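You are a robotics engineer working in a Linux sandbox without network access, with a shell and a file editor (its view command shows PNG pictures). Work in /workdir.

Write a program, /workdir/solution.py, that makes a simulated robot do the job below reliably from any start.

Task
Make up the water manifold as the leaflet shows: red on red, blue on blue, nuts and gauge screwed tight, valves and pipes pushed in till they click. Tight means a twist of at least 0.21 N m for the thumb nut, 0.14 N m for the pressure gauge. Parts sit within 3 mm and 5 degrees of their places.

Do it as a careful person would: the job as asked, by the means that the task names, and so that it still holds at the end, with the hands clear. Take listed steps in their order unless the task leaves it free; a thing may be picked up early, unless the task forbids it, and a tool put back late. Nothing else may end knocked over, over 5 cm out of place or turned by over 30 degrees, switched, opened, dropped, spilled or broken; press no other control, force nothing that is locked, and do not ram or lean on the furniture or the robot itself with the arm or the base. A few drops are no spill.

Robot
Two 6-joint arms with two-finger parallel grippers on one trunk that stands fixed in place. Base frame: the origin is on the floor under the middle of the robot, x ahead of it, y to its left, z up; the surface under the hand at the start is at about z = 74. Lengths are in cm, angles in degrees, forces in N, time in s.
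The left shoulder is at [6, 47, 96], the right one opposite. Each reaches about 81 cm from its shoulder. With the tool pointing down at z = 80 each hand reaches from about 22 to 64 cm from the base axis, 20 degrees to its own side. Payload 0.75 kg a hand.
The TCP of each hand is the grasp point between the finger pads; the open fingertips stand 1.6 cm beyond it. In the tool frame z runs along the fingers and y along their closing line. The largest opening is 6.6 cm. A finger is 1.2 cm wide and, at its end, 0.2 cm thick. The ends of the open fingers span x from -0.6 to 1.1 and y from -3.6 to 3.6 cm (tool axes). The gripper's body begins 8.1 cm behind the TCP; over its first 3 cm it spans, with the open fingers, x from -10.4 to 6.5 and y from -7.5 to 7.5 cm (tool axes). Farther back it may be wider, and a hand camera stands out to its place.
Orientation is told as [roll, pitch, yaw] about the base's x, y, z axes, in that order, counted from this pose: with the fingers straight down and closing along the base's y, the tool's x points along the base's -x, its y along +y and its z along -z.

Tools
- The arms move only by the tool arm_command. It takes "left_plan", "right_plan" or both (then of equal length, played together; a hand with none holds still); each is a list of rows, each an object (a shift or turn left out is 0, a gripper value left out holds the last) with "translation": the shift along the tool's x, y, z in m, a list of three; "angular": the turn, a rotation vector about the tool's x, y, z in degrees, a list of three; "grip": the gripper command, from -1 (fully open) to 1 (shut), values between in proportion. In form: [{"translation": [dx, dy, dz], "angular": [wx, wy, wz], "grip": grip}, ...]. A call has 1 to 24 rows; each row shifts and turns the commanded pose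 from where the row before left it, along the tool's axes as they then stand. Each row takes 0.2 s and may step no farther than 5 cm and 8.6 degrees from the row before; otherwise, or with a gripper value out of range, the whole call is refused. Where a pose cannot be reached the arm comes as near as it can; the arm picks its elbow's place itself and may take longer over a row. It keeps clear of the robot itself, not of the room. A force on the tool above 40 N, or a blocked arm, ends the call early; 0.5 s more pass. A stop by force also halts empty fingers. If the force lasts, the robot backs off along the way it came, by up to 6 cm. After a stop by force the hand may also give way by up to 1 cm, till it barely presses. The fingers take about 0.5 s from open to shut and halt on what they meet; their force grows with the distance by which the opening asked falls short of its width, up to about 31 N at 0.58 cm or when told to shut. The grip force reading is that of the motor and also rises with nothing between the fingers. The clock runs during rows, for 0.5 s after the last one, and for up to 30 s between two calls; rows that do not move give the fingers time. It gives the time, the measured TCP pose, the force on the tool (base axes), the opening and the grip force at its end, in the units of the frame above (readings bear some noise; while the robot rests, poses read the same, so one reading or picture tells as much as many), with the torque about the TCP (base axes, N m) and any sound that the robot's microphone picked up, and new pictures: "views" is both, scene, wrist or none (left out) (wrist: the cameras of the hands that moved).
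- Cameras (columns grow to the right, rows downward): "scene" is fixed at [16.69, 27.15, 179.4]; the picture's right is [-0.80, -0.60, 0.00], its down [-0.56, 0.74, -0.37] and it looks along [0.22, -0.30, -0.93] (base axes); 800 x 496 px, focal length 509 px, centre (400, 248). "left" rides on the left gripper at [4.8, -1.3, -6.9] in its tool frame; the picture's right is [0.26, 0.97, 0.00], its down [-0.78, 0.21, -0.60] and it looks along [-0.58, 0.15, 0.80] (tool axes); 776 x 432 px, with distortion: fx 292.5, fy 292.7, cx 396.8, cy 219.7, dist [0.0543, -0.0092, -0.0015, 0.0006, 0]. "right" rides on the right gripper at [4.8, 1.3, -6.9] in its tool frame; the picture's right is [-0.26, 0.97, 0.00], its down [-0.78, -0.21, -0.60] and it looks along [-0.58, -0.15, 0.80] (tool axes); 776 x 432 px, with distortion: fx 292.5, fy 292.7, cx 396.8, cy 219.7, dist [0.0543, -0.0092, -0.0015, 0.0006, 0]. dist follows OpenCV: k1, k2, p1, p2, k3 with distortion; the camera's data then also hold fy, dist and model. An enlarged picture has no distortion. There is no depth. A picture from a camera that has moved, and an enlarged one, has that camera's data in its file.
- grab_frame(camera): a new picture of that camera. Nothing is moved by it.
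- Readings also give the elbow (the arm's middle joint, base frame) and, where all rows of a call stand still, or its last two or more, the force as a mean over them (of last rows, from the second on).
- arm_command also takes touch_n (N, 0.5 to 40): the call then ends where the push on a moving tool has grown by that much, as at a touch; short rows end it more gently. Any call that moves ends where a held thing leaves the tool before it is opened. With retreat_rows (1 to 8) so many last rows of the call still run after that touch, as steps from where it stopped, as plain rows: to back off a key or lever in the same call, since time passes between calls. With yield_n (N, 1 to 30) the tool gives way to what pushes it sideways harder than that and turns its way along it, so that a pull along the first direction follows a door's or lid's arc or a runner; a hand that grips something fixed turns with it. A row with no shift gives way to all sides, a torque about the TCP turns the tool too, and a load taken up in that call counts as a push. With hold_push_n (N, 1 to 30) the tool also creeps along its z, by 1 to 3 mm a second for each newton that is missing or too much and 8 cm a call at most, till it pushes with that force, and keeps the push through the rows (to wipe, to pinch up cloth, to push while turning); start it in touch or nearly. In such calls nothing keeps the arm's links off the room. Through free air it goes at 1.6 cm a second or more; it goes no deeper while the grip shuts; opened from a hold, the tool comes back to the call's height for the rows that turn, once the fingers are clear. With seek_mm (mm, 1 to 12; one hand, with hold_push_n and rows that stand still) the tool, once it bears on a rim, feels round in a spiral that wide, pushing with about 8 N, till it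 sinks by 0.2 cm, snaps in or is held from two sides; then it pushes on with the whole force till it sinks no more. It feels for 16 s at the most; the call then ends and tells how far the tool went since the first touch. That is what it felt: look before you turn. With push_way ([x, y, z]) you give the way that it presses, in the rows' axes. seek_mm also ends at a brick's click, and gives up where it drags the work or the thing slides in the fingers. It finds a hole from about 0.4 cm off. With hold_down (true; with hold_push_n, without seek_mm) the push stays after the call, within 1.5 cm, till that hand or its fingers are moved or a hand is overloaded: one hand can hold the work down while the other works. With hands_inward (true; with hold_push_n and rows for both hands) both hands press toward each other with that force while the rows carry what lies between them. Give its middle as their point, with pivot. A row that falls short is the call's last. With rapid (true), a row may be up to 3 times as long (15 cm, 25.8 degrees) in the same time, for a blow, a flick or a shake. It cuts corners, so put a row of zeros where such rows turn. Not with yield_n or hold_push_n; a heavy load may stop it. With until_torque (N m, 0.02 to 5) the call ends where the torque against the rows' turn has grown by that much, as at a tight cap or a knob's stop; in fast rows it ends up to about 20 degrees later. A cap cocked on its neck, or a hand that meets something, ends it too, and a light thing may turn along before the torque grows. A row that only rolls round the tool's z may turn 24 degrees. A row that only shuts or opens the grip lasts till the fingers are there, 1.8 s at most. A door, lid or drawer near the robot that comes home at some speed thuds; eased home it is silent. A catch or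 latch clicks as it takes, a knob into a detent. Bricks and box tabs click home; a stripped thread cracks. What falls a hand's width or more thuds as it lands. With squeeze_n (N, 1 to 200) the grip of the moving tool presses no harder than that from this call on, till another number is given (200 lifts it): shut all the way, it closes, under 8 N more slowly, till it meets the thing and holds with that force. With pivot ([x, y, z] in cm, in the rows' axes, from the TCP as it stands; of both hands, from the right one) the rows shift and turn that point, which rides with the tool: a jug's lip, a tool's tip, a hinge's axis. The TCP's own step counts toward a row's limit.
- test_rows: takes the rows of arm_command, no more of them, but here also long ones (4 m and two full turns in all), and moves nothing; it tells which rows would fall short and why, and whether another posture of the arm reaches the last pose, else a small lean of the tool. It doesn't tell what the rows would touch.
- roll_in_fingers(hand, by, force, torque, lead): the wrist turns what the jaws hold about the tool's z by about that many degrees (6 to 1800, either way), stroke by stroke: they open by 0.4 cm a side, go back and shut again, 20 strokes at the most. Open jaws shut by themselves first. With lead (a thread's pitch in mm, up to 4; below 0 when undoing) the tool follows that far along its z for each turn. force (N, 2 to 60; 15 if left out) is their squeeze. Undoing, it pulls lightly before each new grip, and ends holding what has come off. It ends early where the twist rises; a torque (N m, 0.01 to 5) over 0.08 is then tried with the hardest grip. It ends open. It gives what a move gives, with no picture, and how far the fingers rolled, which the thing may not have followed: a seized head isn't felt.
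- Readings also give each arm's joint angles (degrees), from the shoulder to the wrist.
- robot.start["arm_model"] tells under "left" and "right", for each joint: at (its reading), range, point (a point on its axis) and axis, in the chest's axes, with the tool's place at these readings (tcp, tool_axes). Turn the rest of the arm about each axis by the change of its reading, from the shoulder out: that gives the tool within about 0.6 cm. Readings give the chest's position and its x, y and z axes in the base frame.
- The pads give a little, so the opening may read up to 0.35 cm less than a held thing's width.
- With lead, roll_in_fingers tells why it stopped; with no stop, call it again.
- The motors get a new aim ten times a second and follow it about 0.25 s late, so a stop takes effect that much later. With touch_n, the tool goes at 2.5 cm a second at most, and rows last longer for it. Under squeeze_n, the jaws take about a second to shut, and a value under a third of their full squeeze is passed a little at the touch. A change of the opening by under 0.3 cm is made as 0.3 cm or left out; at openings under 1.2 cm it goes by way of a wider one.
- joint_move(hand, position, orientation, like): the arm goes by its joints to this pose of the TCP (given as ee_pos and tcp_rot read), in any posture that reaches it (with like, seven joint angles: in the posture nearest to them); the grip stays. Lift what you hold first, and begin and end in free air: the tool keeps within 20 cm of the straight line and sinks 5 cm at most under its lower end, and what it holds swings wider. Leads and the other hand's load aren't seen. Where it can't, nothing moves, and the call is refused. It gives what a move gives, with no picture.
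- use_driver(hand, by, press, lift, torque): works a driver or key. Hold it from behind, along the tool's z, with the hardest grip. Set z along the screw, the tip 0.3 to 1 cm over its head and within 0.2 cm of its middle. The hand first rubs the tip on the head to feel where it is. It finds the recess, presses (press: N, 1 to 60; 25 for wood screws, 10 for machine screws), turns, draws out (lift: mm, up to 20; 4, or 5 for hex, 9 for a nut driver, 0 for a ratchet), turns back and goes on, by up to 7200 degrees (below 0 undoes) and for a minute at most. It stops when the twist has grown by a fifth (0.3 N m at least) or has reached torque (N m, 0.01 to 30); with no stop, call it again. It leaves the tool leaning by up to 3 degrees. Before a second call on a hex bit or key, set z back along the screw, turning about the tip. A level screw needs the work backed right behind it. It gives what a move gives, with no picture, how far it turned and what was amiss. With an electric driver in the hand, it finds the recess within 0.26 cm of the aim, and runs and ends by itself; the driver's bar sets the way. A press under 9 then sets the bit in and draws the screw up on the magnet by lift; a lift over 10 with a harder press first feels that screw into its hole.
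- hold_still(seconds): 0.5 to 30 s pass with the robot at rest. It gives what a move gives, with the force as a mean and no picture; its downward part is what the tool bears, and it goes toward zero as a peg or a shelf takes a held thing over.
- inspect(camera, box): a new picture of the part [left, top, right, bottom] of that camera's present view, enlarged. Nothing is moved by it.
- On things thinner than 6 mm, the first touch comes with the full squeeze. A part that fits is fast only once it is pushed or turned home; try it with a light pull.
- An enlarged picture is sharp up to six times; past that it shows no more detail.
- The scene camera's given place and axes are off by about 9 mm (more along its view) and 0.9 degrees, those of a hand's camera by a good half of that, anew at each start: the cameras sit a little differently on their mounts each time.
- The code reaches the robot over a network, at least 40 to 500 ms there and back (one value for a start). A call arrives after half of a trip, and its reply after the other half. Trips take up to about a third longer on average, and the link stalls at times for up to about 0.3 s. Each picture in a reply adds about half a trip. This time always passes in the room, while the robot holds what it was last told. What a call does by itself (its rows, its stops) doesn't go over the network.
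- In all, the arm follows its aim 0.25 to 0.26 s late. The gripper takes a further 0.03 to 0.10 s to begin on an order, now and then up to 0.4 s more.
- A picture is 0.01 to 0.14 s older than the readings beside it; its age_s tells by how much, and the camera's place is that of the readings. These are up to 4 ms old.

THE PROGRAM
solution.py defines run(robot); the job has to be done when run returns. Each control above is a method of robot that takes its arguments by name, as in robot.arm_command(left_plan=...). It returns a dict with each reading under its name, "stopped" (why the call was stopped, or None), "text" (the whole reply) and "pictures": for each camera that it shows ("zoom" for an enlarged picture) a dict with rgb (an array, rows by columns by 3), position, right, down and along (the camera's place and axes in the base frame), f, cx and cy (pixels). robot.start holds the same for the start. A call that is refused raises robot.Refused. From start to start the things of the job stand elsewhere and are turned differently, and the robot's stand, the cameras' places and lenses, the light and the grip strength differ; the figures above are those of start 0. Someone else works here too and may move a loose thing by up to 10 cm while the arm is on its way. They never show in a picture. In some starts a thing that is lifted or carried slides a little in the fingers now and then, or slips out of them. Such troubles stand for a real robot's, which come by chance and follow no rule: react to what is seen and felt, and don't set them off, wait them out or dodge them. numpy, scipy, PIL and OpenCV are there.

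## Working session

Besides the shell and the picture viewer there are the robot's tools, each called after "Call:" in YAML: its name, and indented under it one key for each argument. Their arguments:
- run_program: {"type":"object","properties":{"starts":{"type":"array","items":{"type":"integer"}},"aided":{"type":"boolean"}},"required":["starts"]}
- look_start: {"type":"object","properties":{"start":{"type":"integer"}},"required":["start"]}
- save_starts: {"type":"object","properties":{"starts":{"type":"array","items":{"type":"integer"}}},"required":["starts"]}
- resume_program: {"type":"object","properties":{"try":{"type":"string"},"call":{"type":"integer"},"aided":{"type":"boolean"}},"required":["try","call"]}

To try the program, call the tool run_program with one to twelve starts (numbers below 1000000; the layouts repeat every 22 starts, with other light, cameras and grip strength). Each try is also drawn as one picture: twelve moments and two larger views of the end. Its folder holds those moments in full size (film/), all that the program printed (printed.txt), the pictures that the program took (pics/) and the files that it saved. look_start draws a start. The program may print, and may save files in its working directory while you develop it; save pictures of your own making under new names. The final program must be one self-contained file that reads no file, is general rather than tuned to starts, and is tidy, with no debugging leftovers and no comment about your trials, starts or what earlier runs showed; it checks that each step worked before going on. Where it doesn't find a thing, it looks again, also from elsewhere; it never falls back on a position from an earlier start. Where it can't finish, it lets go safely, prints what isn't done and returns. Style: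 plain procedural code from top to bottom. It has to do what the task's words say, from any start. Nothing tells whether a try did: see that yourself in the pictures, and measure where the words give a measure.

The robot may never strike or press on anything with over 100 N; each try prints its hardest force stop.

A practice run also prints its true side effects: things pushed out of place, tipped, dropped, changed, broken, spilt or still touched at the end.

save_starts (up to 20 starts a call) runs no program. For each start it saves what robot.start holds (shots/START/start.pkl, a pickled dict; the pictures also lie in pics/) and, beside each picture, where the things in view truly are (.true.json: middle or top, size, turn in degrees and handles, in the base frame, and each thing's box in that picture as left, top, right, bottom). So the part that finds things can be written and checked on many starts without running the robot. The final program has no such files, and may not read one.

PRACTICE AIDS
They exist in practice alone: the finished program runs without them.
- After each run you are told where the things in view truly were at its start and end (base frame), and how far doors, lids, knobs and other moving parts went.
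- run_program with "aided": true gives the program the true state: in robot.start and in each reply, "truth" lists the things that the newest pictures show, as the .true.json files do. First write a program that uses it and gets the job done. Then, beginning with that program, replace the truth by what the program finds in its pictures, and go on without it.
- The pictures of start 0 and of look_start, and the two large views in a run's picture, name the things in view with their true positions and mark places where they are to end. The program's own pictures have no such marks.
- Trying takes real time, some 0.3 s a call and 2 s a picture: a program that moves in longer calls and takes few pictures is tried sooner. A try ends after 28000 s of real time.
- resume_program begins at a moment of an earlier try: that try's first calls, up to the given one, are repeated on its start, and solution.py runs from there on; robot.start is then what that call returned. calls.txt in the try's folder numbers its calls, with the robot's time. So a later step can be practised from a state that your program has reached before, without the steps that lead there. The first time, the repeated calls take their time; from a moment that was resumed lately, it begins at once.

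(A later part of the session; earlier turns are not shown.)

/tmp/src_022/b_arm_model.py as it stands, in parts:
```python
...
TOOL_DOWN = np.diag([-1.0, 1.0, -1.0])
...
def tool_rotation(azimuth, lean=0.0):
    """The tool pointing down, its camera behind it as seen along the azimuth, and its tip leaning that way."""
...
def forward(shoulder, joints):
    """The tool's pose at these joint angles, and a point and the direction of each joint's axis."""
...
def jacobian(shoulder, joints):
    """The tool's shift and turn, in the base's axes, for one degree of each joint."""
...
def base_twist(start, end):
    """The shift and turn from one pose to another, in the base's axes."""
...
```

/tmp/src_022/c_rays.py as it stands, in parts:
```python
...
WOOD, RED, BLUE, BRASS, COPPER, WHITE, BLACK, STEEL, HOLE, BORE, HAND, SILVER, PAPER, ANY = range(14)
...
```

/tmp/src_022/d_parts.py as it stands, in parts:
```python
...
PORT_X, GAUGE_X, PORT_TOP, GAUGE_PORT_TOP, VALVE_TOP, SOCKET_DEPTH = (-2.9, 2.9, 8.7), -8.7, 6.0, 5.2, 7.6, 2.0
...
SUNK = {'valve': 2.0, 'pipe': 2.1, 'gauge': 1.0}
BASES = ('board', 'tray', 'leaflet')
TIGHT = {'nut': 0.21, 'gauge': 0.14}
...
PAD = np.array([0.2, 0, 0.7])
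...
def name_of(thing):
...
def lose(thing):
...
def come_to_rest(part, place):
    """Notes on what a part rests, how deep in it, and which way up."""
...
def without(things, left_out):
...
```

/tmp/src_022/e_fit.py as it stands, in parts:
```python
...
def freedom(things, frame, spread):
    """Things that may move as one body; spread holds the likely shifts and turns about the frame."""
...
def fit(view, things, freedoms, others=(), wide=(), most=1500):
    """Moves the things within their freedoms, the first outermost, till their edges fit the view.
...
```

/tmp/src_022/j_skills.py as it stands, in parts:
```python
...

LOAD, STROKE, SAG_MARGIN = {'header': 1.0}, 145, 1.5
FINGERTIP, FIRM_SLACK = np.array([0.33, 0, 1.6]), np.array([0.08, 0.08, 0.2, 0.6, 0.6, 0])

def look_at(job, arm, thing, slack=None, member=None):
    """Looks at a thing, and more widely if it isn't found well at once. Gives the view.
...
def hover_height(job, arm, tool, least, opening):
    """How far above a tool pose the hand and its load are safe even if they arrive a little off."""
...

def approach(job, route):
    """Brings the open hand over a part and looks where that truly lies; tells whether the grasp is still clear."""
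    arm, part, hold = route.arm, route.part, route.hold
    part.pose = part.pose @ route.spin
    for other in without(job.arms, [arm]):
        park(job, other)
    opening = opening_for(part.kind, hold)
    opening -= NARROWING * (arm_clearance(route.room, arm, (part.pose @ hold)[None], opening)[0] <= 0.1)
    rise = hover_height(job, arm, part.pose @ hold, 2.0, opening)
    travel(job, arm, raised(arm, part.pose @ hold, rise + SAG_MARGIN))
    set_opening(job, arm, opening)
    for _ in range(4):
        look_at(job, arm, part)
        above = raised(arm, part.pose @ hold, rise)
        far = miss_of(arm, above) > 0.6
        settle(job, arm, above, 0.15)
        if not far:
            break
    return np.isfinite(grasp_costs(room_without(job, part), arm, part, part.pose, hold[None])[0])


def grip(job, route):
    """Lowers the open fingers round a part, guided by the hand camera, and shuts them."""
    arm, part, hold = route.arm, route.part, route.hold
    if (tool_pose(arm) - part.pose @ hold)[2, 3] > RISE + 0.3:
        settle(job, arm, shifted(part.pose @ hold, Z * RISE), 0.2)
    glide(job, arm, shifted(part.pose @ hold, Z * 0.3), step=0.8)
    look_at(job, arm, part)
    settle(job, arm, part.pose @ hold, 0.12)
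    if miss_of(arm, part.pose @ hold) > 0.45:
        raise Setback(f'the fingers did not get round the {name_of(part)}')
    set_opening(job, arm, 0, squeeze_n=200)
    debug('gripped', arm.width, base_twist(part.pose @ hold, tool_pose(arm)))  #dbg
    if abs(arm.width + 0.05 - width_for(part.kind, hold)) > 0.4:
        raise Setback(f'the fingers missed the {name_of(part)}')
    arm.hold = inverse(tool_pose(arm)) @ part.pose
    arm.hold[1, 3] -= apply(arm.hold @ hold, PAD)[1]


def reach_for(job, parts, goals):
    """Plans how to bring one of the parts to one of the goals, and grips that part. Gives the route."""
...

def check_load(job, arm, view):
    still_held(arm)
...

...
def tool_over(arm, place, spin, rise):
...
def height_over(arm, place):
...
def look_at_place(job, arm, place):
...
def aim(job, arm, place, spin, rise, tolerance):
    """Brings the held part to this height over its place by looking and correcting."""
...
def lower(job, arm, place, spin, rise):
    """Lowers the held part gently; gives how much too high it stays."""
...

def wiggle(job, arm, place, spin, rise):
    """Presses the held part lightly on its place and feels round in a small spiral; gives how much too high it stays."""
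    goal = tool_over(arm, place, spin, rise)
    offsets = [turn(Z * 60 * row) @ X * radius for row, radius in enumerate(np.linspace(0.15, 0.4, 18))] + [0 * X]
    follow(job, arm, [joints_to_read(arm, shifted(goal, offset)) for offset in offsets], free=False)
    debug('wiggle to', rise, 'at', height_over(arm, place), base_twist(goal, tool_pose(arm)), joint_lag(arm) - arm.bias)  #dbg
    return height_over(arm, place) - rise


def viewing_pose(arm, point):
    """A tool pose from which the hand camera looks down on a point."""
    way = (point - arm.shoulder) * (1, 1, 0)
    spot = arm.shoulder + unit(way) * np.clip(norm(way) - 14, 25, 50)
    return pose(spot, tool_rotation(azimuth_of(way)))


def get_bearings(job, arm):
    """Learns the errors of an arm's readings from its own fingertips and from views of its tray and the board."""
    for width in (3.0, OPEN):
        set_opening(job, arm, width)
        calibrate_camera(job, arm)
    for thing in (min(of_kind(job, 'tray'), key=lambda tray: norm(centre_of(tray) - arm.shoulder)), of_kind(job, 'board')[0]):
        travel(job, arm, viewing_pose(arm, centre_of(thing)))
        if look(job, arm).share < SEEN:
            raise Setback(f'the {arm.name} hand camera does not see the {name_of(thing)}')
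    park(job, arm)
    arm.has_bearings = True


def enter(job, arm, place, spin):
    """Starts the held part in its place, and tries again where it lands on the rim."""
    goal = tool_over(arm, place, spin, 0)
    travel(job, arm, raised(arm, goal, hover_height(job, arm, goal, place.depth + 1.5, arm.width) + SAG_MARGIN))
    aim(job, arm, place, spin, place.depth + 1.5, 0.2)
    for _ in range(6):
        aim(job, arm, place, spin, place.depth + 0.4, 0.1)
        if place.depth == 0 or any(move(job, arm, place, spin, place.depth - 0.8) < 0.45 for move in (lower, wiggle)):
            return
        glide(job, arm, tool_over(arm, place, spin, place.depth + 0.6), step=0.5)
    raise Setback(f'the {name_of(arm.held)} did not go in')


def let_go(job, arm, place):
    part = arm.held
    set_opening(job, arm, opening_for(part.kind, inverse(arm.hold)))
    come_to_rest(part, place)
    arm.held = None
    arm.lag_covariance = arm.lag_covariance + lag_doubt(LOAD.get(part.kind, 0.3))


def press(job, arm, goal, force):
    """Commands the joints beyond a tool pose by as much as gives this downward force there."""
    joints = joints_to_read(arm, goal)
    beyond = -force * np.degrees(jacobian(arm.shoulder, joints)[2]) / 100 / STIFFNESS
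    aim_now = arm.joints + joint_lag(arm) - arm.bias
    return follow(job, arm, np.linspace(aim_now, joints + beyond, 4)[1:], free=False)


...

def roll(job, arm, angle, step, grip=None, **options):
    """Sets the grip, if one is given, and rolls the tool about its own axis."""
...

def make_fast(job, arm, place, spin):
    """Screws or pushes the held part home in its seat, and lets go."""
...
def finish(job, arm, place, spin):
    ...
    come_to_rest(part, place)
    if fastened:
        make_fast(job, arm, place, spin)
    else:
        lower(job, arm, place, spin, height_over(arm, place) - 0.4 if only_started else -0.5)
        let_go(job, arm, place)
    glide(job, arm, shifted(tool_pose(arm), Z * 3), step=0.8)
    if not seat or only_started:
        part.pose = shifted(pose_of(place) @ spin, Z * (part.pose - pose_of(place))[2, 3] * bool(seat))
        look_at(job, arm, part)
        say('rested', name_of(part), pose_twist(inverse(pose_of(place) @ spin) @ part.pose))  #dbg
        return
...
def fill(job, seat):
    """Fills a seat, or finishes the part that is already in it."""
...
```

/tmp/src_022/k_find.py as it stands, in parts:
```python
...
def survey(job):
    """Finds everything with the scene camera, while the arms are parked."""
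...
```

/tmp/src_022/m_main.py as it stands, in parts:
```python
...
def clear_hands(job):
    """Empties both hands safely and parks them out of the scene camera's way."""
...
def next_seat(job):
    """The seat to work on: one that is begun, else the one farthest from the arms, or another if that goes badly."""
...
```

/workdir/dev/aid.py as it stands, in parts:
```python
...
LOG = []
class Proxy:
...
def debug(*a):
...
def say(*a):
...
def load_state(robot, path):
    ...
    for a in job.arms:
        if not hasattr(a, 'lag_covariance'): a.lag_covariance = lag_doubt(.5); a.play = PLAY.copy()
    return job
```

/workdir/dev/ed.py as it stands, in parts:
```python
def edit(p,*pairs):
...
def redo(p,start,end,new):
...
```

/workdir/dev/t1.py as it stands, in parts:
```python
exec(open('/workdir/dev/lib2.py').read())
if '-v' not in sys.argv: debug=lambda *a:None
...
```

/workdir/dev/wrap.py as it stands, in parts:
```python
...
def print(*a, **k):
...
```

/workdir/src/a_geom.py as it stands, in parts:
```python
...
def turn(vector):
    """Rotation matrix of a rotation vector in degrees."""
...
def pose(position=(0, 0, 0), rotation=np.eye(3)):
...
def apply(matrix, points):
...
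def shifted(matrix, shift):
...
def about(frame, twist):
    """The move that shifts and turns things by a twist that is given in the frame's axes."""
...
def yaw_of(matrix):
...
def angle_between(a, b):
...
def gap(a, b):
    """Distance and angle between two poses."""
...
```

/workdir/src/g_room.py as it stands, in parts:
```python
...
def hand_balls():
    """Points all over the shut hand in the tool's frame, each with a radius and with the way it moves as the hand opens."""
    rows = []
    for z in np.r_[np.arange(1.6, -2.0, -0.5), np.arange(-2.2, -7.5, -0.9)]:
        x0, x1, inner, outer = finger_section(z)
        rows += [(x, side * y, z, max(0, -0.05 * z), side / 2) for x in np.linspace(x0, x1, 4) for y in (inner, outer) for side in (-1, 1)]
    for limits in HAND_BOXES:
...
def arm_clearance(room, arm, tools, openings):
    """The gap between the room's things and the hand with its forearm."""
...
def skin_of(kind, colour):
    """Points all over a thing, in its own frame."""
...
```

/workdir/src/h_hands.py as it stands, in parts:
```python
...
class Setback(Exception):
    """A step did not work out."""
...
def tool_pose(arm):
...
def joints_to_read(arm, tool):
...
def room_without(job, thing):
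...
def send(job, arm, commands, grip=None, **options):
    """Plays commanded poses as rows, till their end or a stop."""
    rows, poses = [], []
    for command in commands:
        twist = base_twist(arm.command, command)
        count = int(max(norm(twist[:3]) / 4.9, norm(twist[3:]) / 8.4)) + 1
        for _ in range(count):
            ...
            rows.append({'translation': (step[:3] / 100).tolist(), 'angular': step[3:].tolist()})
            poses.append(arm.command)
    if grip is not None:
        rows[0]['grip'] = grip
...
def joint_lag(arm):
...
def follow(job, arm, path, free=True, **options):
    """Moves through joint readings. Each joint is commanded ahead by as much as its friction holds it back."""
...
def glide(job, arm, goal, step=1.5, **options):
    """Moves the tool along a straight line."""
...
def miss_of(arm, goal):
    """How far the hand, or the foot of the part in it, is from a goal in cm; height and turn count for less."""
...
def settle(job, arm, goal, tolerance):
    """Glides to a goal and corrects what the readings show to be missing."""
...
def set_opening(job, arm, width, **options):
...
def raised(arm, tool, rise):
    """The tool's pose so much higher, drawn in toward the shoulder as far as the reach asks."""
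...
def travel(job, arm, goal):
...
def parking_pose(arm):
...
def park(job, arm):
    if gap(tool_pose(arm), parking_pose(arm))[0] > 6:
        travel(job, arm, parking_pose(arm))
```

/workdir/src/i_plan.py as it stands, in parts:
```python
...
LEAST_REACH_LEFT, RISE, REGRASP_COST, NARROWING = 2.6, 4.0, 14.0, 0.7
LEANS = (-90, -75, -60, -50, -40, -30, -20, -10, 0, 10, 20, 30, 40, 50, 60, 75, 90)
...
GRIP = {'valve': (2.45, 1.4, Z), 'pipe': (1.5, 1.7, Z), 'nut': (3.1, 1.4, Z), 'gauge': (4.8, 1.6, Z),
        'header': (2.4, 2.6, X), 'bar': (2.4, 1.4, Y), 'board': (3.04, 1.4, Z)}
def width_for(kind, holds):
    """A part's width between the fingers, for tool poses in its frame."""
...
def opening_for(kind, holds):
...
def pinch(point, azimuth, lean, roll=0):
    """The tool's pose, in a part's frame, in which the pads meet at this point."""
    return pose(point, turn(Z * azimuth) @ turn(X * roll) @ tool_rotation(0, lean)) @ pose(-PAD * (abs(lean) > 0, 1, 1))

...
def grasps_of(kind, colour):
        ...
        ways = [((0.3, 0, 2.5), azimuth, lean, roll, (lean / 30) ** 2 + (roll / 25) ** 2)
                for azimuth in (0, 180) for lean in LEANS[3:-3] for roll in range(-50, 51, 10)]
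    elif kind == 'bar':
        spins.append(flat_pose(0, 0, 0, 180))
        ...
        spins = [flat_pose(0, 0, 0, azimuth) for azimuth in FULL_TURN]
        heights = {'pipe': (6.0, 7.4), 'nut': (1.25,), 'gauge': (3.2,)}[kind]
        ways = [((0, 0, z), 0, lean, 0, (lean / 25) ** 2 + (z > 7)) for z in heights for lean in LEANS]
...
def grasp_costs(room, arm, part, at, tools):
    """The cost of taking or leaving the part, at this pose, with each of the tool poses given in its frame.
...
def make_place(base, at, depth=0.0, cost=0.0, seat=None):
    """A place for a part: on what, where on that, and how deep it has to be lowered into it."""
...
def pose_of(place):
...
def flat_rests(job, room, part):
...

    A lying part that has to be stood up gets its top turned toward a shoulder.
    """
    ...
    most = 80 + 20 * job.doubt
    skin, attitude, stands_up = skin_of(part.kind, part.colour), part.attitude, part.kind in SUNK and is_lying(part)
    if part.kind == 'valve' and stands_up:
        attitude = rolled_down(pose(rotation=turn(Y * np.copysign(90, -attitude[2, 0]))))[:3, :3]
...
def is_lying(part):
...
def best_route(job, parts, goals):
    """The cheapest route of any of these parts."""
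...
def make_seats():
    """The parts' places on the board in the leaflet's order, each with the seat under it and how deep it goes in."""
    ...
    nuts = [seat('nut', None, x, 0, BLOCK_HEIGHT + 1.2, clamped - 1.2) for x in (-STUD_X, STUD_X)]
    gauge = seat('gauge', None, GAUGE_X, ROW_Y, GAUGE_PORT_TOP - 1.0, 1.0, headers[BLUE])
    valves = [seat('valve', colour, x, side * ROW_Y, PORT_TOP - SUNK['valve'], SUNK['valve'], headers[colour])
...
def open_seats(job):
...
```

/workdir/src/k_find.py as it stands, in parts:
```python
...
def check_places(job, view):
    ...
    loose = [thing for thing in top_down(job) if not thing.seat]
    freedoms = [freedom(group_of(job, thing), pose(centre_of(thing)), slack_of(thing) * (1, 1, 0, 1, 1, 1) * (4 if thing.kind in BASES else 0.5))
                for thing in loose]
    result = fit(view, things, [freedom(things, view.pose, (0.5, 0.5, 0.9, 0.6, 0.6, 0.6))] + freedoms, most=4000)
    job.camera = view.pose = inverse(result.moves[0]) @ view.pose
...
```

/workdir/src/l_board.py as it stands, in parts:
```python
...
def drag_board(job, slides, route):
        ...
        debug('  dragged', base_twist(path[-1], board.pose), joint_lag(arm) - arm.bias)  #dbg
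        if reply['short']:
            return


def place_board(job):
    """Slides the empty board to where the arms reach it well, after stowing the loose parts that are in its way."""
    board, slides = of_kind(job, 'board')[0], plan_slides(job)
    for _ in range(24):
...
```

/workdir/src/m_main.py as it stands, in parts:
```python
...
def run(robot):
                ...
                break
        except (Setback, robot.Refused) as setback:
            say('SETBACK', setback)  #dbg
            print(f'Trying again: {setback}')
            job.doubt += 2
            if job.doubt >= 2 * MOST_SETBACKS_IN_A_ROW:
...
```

```bash
cd /workdir && cat > /tmp/e2.py <<'EOF'
import sys; sys.path.insert(0,'/workdir/dev')
from ed import *
import os; os.chdir('/workdir/src')
edit('l_board.py','''        if reply['short']:
            return


def place_board''','''        if reply['short'] or len(stretch) < 2:
            return


def place_board''')
edit('h_hands.py','''    rows, poses = [], []
    for command in commands:
        twist = base_twist(arm.command, command)
        count = int(max(norm(twist[:3]) / 4.9, norm(twist[3:]) / 8.4)) + 1''','''    rows = []
    for command in commands:
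        twist = base_twist(arm.command, command)
        count = int(max(norm(twist[:3]) / 4.9, norm(twist[3:]) / 8.4) / (3 if options.get('rapid') else 1)) + 1''',
'''            poses.append(arm.command)
''','')
edit('i_plan.py','''@ pose(-PAD * (abs(lean) > 0, 1, 1))''','''@ pose(-PAD)''',
'''                for azimuth in (0, 180) for lean in LEANS[3:-3] for roll in range(-50, 51, 10)]
''','''                for azimuth in (0, 180) for lean in LEANS[3:-3] for roll in range(-30, 31, 10)]
        ways += [((PORT_X[1], 0, 5.0), azimuth, lean, 0, 50) for azimuth in (90, 270) for lean in LEANS[2:-2]]
''',
'''heights = {'pipe': (6.0, 7.4), 'nut': (1.25,), 'gauge': (3.2,)}[kind]''','''heights = {'pipe': (6.0, 7.4), 'nut': (1.35,), 'gauge': (3.2,)}[kind]''',
'''    A lying part that has to be stood up gets its top turned toward a shoulder.''','''    A header is set upright, and a lying part that has to be stood up gets its top turned toward a shoulder.''',
'''    skin, attitude, stands_up = skin_of(part.kind, part.colour), part.attitude, part.kind in SUNK and is_lying(part)
''','''    skin, stands_up = skin_of(part.kind, part.colour), part.kind in SUNK and is_lying(part)
    attitude = np.eye(3) if part.kind == 'header' else part.attitude
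''',
'''GAUGE_PORT_TOP - 1.0, 1.0, headers[BLUE])''','''GAUGE_PORT_TOP - 0.8, 0.8, headers[BLUE])''')

edit('j_skills.py','''LOAD, STROKE, SAG_MARGIN = {'header': 1.0}, 145, 1.5
''','''LOAD, STROKE, SAG_MARGIN = {'header': 1.0}, 150, 1.5
LEAD_IN = {'nut': 0.57, 'gauge': 0.27}  # how far a part sinks before its thread begins
''')
redo('j_skills.py','def approach(','def check_load(','''def approach(job, route):
    """Brings the open hand over a part and looks where that truly lies; tells whether the grasp still serves."""
    arm, part, hold = route.arm, route.part, route.hold
    planned = part.pose = part.pose @ route.spin
    for other in without(job.arms, [arm]):
        park(job, other)
    arm.target, opening = planned @ hold, opening_for(part.kind, hold)
    opening -= NARROWING * (arm_clearance(route.room, arm, arm.target[None], opening)[0] <= 0.1)
    top = apply(planned, skin_of(part.kind, part.colour))[:, 2].max()
    rise = hover_height(job, arm, arm.target, np.clip(top + 0.7 - apply(arm.target, FINGERTIP)[2], 2, 7), opening)
    travel(job, arm, raised(arm, arm.target, rise + SAG_MARGIN))
    set_opening(job, arm, opening)
    for _ in range(4):
        look_at(job, arm, part)
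        if gap(part.pose, planned)[0] > 1.5:
            return False
        above = raised(arm, part.pose @ hold, rise)
        far = miss_of(arm, above) > 0.8
        settle(job, arm, above, 0.15)
        if not far:
            break
    return np.isfinite(grasp_costs(room_without(job, part), arm, part, part.pose, hold[None])[0])


def grip(job, route):
    """Lowers the open fingers round a part, guided by the hand camera, and shuts them."""
    arm, part, hold = route.arm, route.part, route.hold
    deeper = Z * -0.35 * (part.kind == 'valve' and is_lying(part))
    if (tool_pose(arm) - part.pose @ hold)[2, 3] > RISE + 1.5:
        settle(job, arm, shifted(part.pose @ hold, Z * RISE), 0.2)
    glide(job, arm, shifted(part.pose @ hold, Z * 0.3), step=0.8)
    look_at(job, arm, part)
    settle(job, arm, shifted(part.pose @ hold, deeper), 0.12)
    if miss_of(arm, part.pose @ hold) > 0.45:
        raise Setback(f'the fingers did not get round the {name_of(part)}')
    set_opening(job, arm, 0, squeeze_n=200)
    debug('gripped', arm.width, base_twist(part.pose @ hold, tool_pose(arm)))  #dbg
    if abs(arm.width + 0.05 - width_for(part.kind, hold)) > 0.4:
        raise Setback(f'the fingers missed the {name_of(part)}')
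    arm.hold = inverse(tool_pose(arm)) @ part.pose
    arm.hold[1, 3] -= apply(arm.hold @ hold, PAD)[1]


def reach_for(job, parts, goals):
    """Plans how to bring one of the parts to one of the goals, and grips that part. Gives the route."""
    for _ in range(4):
        route = best_route(job, parts, goals)
        say('route', name_of(route.part), route.arm.name, route.cost, route.part.pose[:3, 3], 'lean', angle_between((route.part.pose @ route.spin @ route.hold)[:3, 2], -Z))  #dbg
        if approach(job, route):
            grip(job, route)
            route.arm.held = route.part
            return route
    raise Setback(f'the hand did not get over the {name_of(parts[0])}')


''')
redo('j_skills.py','def wiggle(','def viewing_pose(','''def wiggle(job, arm, place, spin, rise):
    """Presses the held part lightly on its place and feels round in a small spiral; gives how much too high it stays."""
    goal, sway = tool_over(arm, place, spin, rise), 9 * (arm.held.kind == 'bar')
    offsets = [turn(Z * 60 * row) @ X * radius for row, radius in enumerate(np.linspace(0.15, 0.4, 18))] + [0 * X]
    path = [about(pose(pose_of(place)[:3, 3]), np.r_[offset, Z * sway * offset[0]]) @ goal for offset in offsets]
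    follow(job, arm, [joints_to_read(arm, tool) for tool in path], free=False)
    debug('wiggle to', rise, 'at', height_over(arm, place), base_twist(goal, tool_pose(arm)), joint_lag(arm) - arm.bias)  #dbg
    return height_over(arm, place) - rise


def start_thread(job, arm, place):
    """Turns the held part a little, in any hold, so that its thread can catch."""
    glide(job, arm, about(pose(pose_of(place)[:3, 3]), (0, 0, -0.3, 0, 0, -12)) @ tool_pose(arm), step=0.8, free=False)


def withstands_pull(job, arm):
    before = tool_pose(arm)
    glide(job, arm, shifted(before, Z * 0.9), step=0.4, free=False)
    debug('pull rose', (tool_pose(arm) - before)[2, 3])  #dbg
    caught = (tool_pose(arm) - before)[2, 3] < 0.4
    if caught:
        glide(job, arm, before, free=False)
    return caught


def goes_in(job, arm, place, spin):
    """Lowers the held part into its place and feels round where it meets the rim; tells whether it went in."""
    lead_in = LEAD_IN.get(arm.held.kind) if place.seat else None
    for move in (lower, wiggle):
        if move(job, arm, place, spin, place.depth - 0.8) < 0.45 and not lead_in:
            return True
        if lead_in:
            look_at_place(job, arm, place)
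            debug('sunk', place.depth - height_over(arm, place))  #dbg
            if height_over(arm, place) < place.depth - lead_in / 2:
                return True
    if lead_in:
        start_thread(job, arm, place)
    return bool(lead_in) and withstands_pull(job, arm)


''')
redo('j_skills.py','def enter(','def let_go(','''def enter(job, arm, place, spin):
    """Starts the held part in its place; where it lands on the rim it is tried again, then a little to each side."""
    arm.target = tool_over(arm, place, spin, 0)
    travel(job, arm, raised(arm, arm.target, hover_height(job, arm, arm.target, place.depth + 1.5, arm.width) + SAG_MARGIN))
    aim(job, arm, place, spin, place.depth + 1.5, 0.2)
    for attempt in range(6):
        aside = make_place(place.base, shifted(place.at, turn(Z * 90 * attempt) @ X * 0.17 * (attempt > 1)), place.depth, seat=place.seat)
        aim(job, arm, aside, spin, place.depth + 0.4, 0.1)
        if place.depth == 0 or goes_in(job, arm, aside, spin):
            return
        glide(job, arm, tool_over(arm, place, spin, place.depth + 0.6), step=0.5)
    raise Setback(f'the {name_of(arm.held)} did not go in')


def set_down(job, arm, place, spin):
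    """Lowers the held part all the way into a place that it has entered, easing it where it sticks."""
    if place.seat and arm.held.kind == 'bar':
        aim(job, arm, place, spin, 1.3, 0.15)
    for _ in range(3):
        if place.depth == 0 or arm.held.kind in SUNK:
            lower(job, arm, place, spin, -0.5)
            return
        if any(move(job, arm, place, spin, -0.5) < 0.85 for move in (lower, wiggle)):
            return
        aim(job, arm, place, spin, 1.3, 0.1)


''')
redo('j_skills.py','def roll(','def make_fast(','''def twirl(job, arm, angle, step, **options):
    """Rolls the upright hand about the middle of its fingertips, in 24 rows at most.

    That point lies off the tool's axis, which the waist and the wrist make up for since they have little friction.
    """
    slope, commands = jacobian(arm.shoulder, arm.joints)[:2, [0, 4]], []
    for roll in np.linspace(0, angle, int(abs(angle) / step) + 2)[1:25]:
        joints = arm.joints + arm.bias
        joints[[0, 4]] += np.linalg.solve(slope, (arm.read[:3, :3] @ (FINGERTIP - turn(Z * roll) @ FINGERTIP))[:2])
        joints[5] += roll
        commands.append(forward(arm.shoulder, joints)[0])
    return send(job, arm, commands, rapid=step > 8.4, **options)


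def centre_on(job, arm, part, place):
    """Looks how far a part is screwed in and sets the open hand upright on its axis; gives what is left to go."""
    look_at(job, arm, part, (0.04, 0.04, 0.25, 0.3, 0.3, 0))
    left, rotation = (part.pose - pose_of(place))[2, 3], tool_rotation(yaw_of(tool_pose(arm) @ pose(rotation=TOOL_DOWN)))
    tips = part.pose[:3, 3] + Z * {'nut': 0.62, 'gauge': 2.35}[part.kind]
    debug('centring, left', left, base_twist(pose(tips, rotation) @ pose(-FINGERTIP), tool_pose(arm)))  #dbg
    settle(job, arm, pose(tips, rotation) @ pose(-FINGERTIP), 0.16)
    return left


def twist_on(job, arm):
    """Twists the gripped part on by a little at a time; gives the twist that it withstands."""
    for _ in range(5):
        twirl(job, arm, 3.0, 3)
        twist = np.mean([job.robot.hold_still(seconds=0.5)[arm.name + '_ft_torque'][2] for _ in range(2)])
        debug('twist', twist, arm.joints[5], joint_lag(arm)[5] - arm.bias[5], arm.width)  #dbg
        if twist > 0.4:
            break
    twirl(job, arm, 0, 3)
    return twist


def screw_down(job, arm, place):
    """Turns the held part down its thread stroke by stroke, slowly near the end; tells whether it got tight."""
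    part, tight = arm.held, False
    let_go(job, arm, place)
    part.pose = shifted(pose_of(place), Z * (part.pose - pose_of(place))[2, 3])
    for stroke in range(18):
        twirl(job, arm, -STROKE - arm.joints[5], 24)
        left, seated = centre_on(job, arm, part, place), False
        set_opening(job, arm, 0, squeeze_n=200)
        while arm.joints[5] < STROKE - 20 and not seated:
            reply = twirl(job, arm, STROKE - arm.joints[5], 8.3 if left > 0.35 else 4.2, until_torque=0.14)
            seated = reply['short'] or joint_lag(arm)[5] - arm.bias[5] > 1.5
            debug('stroke', stroke, seated, arm.joints[5], (tool_pose(arm) @ pose(FINGERTIP) - part.pose)[:3, 3], arm.width, reply[arm.name + '_ft_torque'])  #dbg
        tight = seated and twist_on(job, arm) > TIGHT[part.kind] + 0.08 and left < 0.4
        set_opening(job, arm, sum(GRIP[part.kind][:2]))
        if tight:
            break
        part.pose = shifted(part.pose, Z * -0.08)
    return tight


''')
edit('j_skills.py','''    come_to_rest(part, place)
    if fastened:
        make_fast(job, arm, place, spin)
    else:
        lower(job, arm, place, spin, height_over(arm, place) - 0.4 if only_started else -0.5)
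        let_go(job, arm, place)
''','''    if fastened:
        come_to_rest(part, place)
        make_fast(job, arm, place, spin)
    elif only_started:
        start_thread(job, arm, place)
        let_go(job, arm, place)
    else:
        set_down(job, arm, place, spin)
        let_go(job, arm, place)
''')
edit('k_find.py','''* (4 if thing.kind in BASES else 0.5))
                for thing in loose]
    result = fit(view, things, [freedom(things, view.pose, (0.5, 0.5, 0.9, 0.6, 0.6, 0.6))] + freedoms, most=4000)''',
'''* (6 if thing.kind in BASES else 0.5))
                for thing in loose]
    wide = [1 + index for index, thing in enumerate(loose) if thing.kind in ('board', 'tray') and job.camera is not None]
    result = fit(view, things, [freedom(things, view.pose, (0.5, 0.5, 0.9, 0.6, 0.6, 0.6))] + freedoms, (), wide, 4000)''')
edit('m_main.py','''        if gap(tool_pose(arm), parking_pose(arm))[0] > 6:
            arm.held = None
''','''        if gap(tool_pose(arm), parking_pose(arm))[0] > 6:
            if arm.held and arm.held.base is None:
                lose(arm.held)
            arm.held = None
''',
'''        place_board(job)
    while open_seats(job):''','''        place_board(job)
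        return
    while open_seats(job):''',
'''        except (Setback, robot.Refused) as setback:
            say('SETBACK', setback)  #dbg
            print(f'Trying again: {setback}')
''','''        except Exception as setback:
            say('SETBACK', setback if isinstance(setback, Setback) else 'CRASH ' + repr(setback) + __import__('traceback').format_exc())  #dbg
            print(f'Trying again: {setback}')
            for arm in job.arms:
                arm.failures, arm.target = arm.failures[-12:] + [arm.target] * (arm.target is not None), None
''',
'''    except (Setback, robot.Refused) as setback:
        print(f'The hands''','''    except Exception as setback:
        print(f'The hands''')
edit('h_hands.py','''        travel(job, arm, parking_pose(arm))
''','''        travel(job, arm, parking_pose(arm))
    arm.target = None
''')
edit('../dev/aid.py','''        if not hasattr(a, 'lag_covariance')''','''        if not hasattr(a, 'failures'): a.failures, a.target = [], None
        if not hasattr(a, 'lag_covariance')''')
EOF
python3 /tmp/e2.py; cat > dev/x_res.py <<'EOF'

def run(robot):
    p = Proxy(robot)
    try:
        job = load_state(p, '022_start30/state_232.pkl')
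        for s, n in zip(job.seats, make_seats()): s.at, s.depth = n.at, n.depth
        while open_seats(job)[0].kind in TIGHT:
            try:
                fill(job, next_seat(job))
            except Setback as e:
                say('SETBACK', e); job.doubt += 2; clear_hands(job); survey(job)
                if job.doubt > 6: break
    finally:
        pickle.dump(LOG, open('log.pkl', 'wb'))
EOF
dev/build.sh dev/aid.py dev/x_res.py; ls runs/022_start30/state_*; grep -n "==" runs/022_start30/debug.txt | sed -n 1,40p | cut -c1-150
```

```text
2474 solution.py
runs/022_start30/state_101.pkl
runs/022_start30/state_105.pkl
runs/022_start30/state_124.pkl
runs/022_start30/state_144.pkl
runs/022_start30/state_165.pkl
runs/022_start30/state_169.pkl
runs/022_start30/state_197.pkl
runs/022_start30/state_201.pkl
runs/022_start30/state_228.pkl
runs/022_start30/state_232.pkl
runs/022_start30/state_294.pkl
runs/022_start30/state_32.pkl
runs/022_start30/state_324.pkl
runs/022_start30/state_392.pkl
runs/022_start30/state_484.pkl
runs/022_start30/state_49.pkl
runs/022_start30/state_503.pkl
runs/022_start30/state_581.pkl
runs/022_start30/state_660.pkl
runs/022_start30/state_73.pkl
runs/022_start30/state_739.pkl
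runs/022_start30/state_77.pkl
runs/022_start30/state_779.pkl
runs/022_start30/state_807.pkl
runs/022_start30/state_836.pkl
26:#12 6s == survey; lost []
39:#32 67s == board [42.76  5.87] 88.81 to [36.11  1.98] 90.00
40:#32 67s == board grasp left [12.8 -5.5  3.9] 6.80 6 5
66:#49 98s == board [38.42  2.55] 94.35 to [38.42  2.55] 94.35
67:#49 98s == route red header left 0.59 [46.55 46.84 76.4 ] lean 14.11
116:#77 147s == put red header False [-0.02 -0.09  0.   -0.21  0.13 -0.02]
117:#77 147s == route blue header right 0.43 [ 45.81 -35.79  76.4 ] lean 10.00
164:#105 198s == put blue header False [-0.03 -0.01  0.09  0.3   0.43  0.12]
165:#105 198s == route bar right 2.17 [ 52.27 -23.55  76.4 ] lean 10.00
212:#129 237s == put bar False [ 0.09 -0.13  1.28 -0.12 -0.2  -0.04]
213:#129 237s == SETBACK the bar is not home
237:#144 251s == survey; lost []
238:#144 251s == route bar right 1.60 [ 39.64 -10.33  81.38] lean 9.89
284:#169 295s == put bar False [ 0.02 -0.05  0.09 -0.1  -0.07 -0.08]
285:#169 295s == route bar left 2.12 [54.83 35.71 76.4 ] lean 10.00
342:#201 351s == put bar False [-0.09 -0.07 -0.04  0.41  0.06 -0.13]
343:#201 351s == route nut right 14.89 [ 58.75 -25.41  76.4 ] lean 10.00
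396:#232 411s == rested nut [-0.04  0.    0.8  -0.   -0.    0.  ]
397:#232 411s == route nut right 0.57 [ 39.46 -10.51  82.1 ] lean 0.00
434:#262 499s == arm_command stopped: stopped in row 11 (right hand): the torque grew by the amount asked; the commanded pose is now the measured one 
454:#294 534s == put nut True [-0.01  0.01  0.18  0.04 -0.04 -0.  ]
455:#294 534s == route nut left 4.30 [60.96 38.53 76.4 ] lean 0.00
531:#346 667s == arm_command stopped: stopped in row 14 (left hand): the torque grew by the amount asked; the commanded pose is now the measured one h
559:#392 717s == put nut True [ 0.02  0.    0.13  0.05 -0.14  0.  ]
560:#392 717s == route gauge right 14.99 [ 58.09 -17.57  75.4 ] lean 20.25
676:#452 836s == SETBACK the gauge did not go in
748:#488 894s == rested gauge [-0.1   0.04  0.   -0.73 -0.33 -0.12]
766:#503 908s == survey; lost []
767:#503 908s == route gauge right 15.40 [ 58.06 -17.32  75.4 ] lean 19.93
877:#556 1012s == SETBACK the gauge did not go in
904:#581 1044s == survey; lost []
905:#581 1044s == route gauge right 2.84 [ 46.74 -33.61  76.06] lean 0.52
1012:#635 1148s == SETBACK the gauge did not go in
1041:#660 1181s == survey; lost []
1042:#660 1181s == route gauge right 2.29 [ 52.24 -34.13  75.73] lean 0.04
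1153:#716 1289s == SETBACK the gauge did not go in
1178:#739 1318s == survey; lost []
1179:#739 1318s == route gauge right 8.24 [ 52.43 -34.36  76.  ] lean 0.44
1281:#797 1452s == arm_command stopped: stopped in row 3 (right hand): the torque grew by the amount asked; the commanded pose is now the measured one
1292:#807 1465s == put gauge True [ 0.02  0.09  0.25  0.44  0.37 -0.04]
```

Call:
resume_program:
  try: "022_start30"
  call: 232
  aided: true

```text
start 30: the program ran to its end; ended at 1197 s after 407 calls; force stops 0; side effects: none; picture: runs/024_start30/film.png
truly, at the start (base frame, cm): manifold backboard middle [43.2, 6.5, 78.3], turned 90.0 degrees; hot header middle [47.1, 47.5, 79.4], turned 4.0 degrees; clamp bar middle [54.9, 36.6, 77.0], turned 4.0 degrees; cold header middle [47.5, -35.0, 79.4], turned 6.0 degrees; clamp bar middle [53.1, -22.8, 77.0], turned 6.0 degrees; shutoff valve middle [35.0, 29.7, 78.2], turned -86.0 degrees; branch pipe middle [35.1, 36.7, 79.3], turned -86.0 degrees; shutoff valve middle [41.5, 30.1, 78.2], turned -86.0 degrees; branch pipe middle [41.6, 37.1, 79.3], turned -86.0 degrees; shutoff valve middle [48.0, 30.6, 78.2], turned -86.0 degrees; branch pipe middle [48.1, 37.6, 79.3], turned -86.0 degrees; thumb nut middle [61.0, 39.5, 77.2], turned -86.0 degrees; shutoff valve middle [32.4, -19.6, 78.2], turned -84.0 degrees; branch pipe middle [33.7, -26.5, 79.3], turned -84.0 degrees; shutoff valve middle [38.8, -18.9, 78.2], turned -84.0 degrees; branch pipe middle [40.2, -25.8, 79.3], turned -84.0 degrees
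truly, at the end (base frame, cm): manifold backboard middle [39.0, 3.0, 78.3], turned 96.0 degrees; hot header middle [44.4, 4.3, 79.0], turned 96.0 degrees; clamp bar middle [37.6, 15.6, 80.8], turned -84.0 degrees; cold header middle [33.4, 3.1, 79.0], turned 96.0 degrees; clamp bar middle [40.3, -9.7, 80.8], turned 96.0 degrees; shutoff valve middle [35.0, 29.7, 78.2], turned -86.0 degrees; branch pipe middle [35.1, 36.7, 79.3], turned -86.0 degrees; shutoff valve middle [41.5, 30.1, 78.2], turned -86.0 degrees; branch pipe middle [41.6, 37.1, 79.3], turned -86.0 degrees; shutoff valve middle [48.0, 30.6, 78.2], turned -86.0 degrees; branch pipe middle [48.1, 37.6, 79.3], turned -86.0 degrees; thumb nut middle [37.5, 15.7, 82.2], turned 132.0 degrees; shutoff valve middle [38.8, -18.9, 78.2], turned -84.0 degrees; branch pipe middle [40.2, -25.8, 79.3], turned -84.0 degrees; shutoff valve middle [45.3, -18.1, 78.2], turned -84.0 degrees; branch pipe middle [46.7, -25.0, 79.3], turned -84.0 degrees
```

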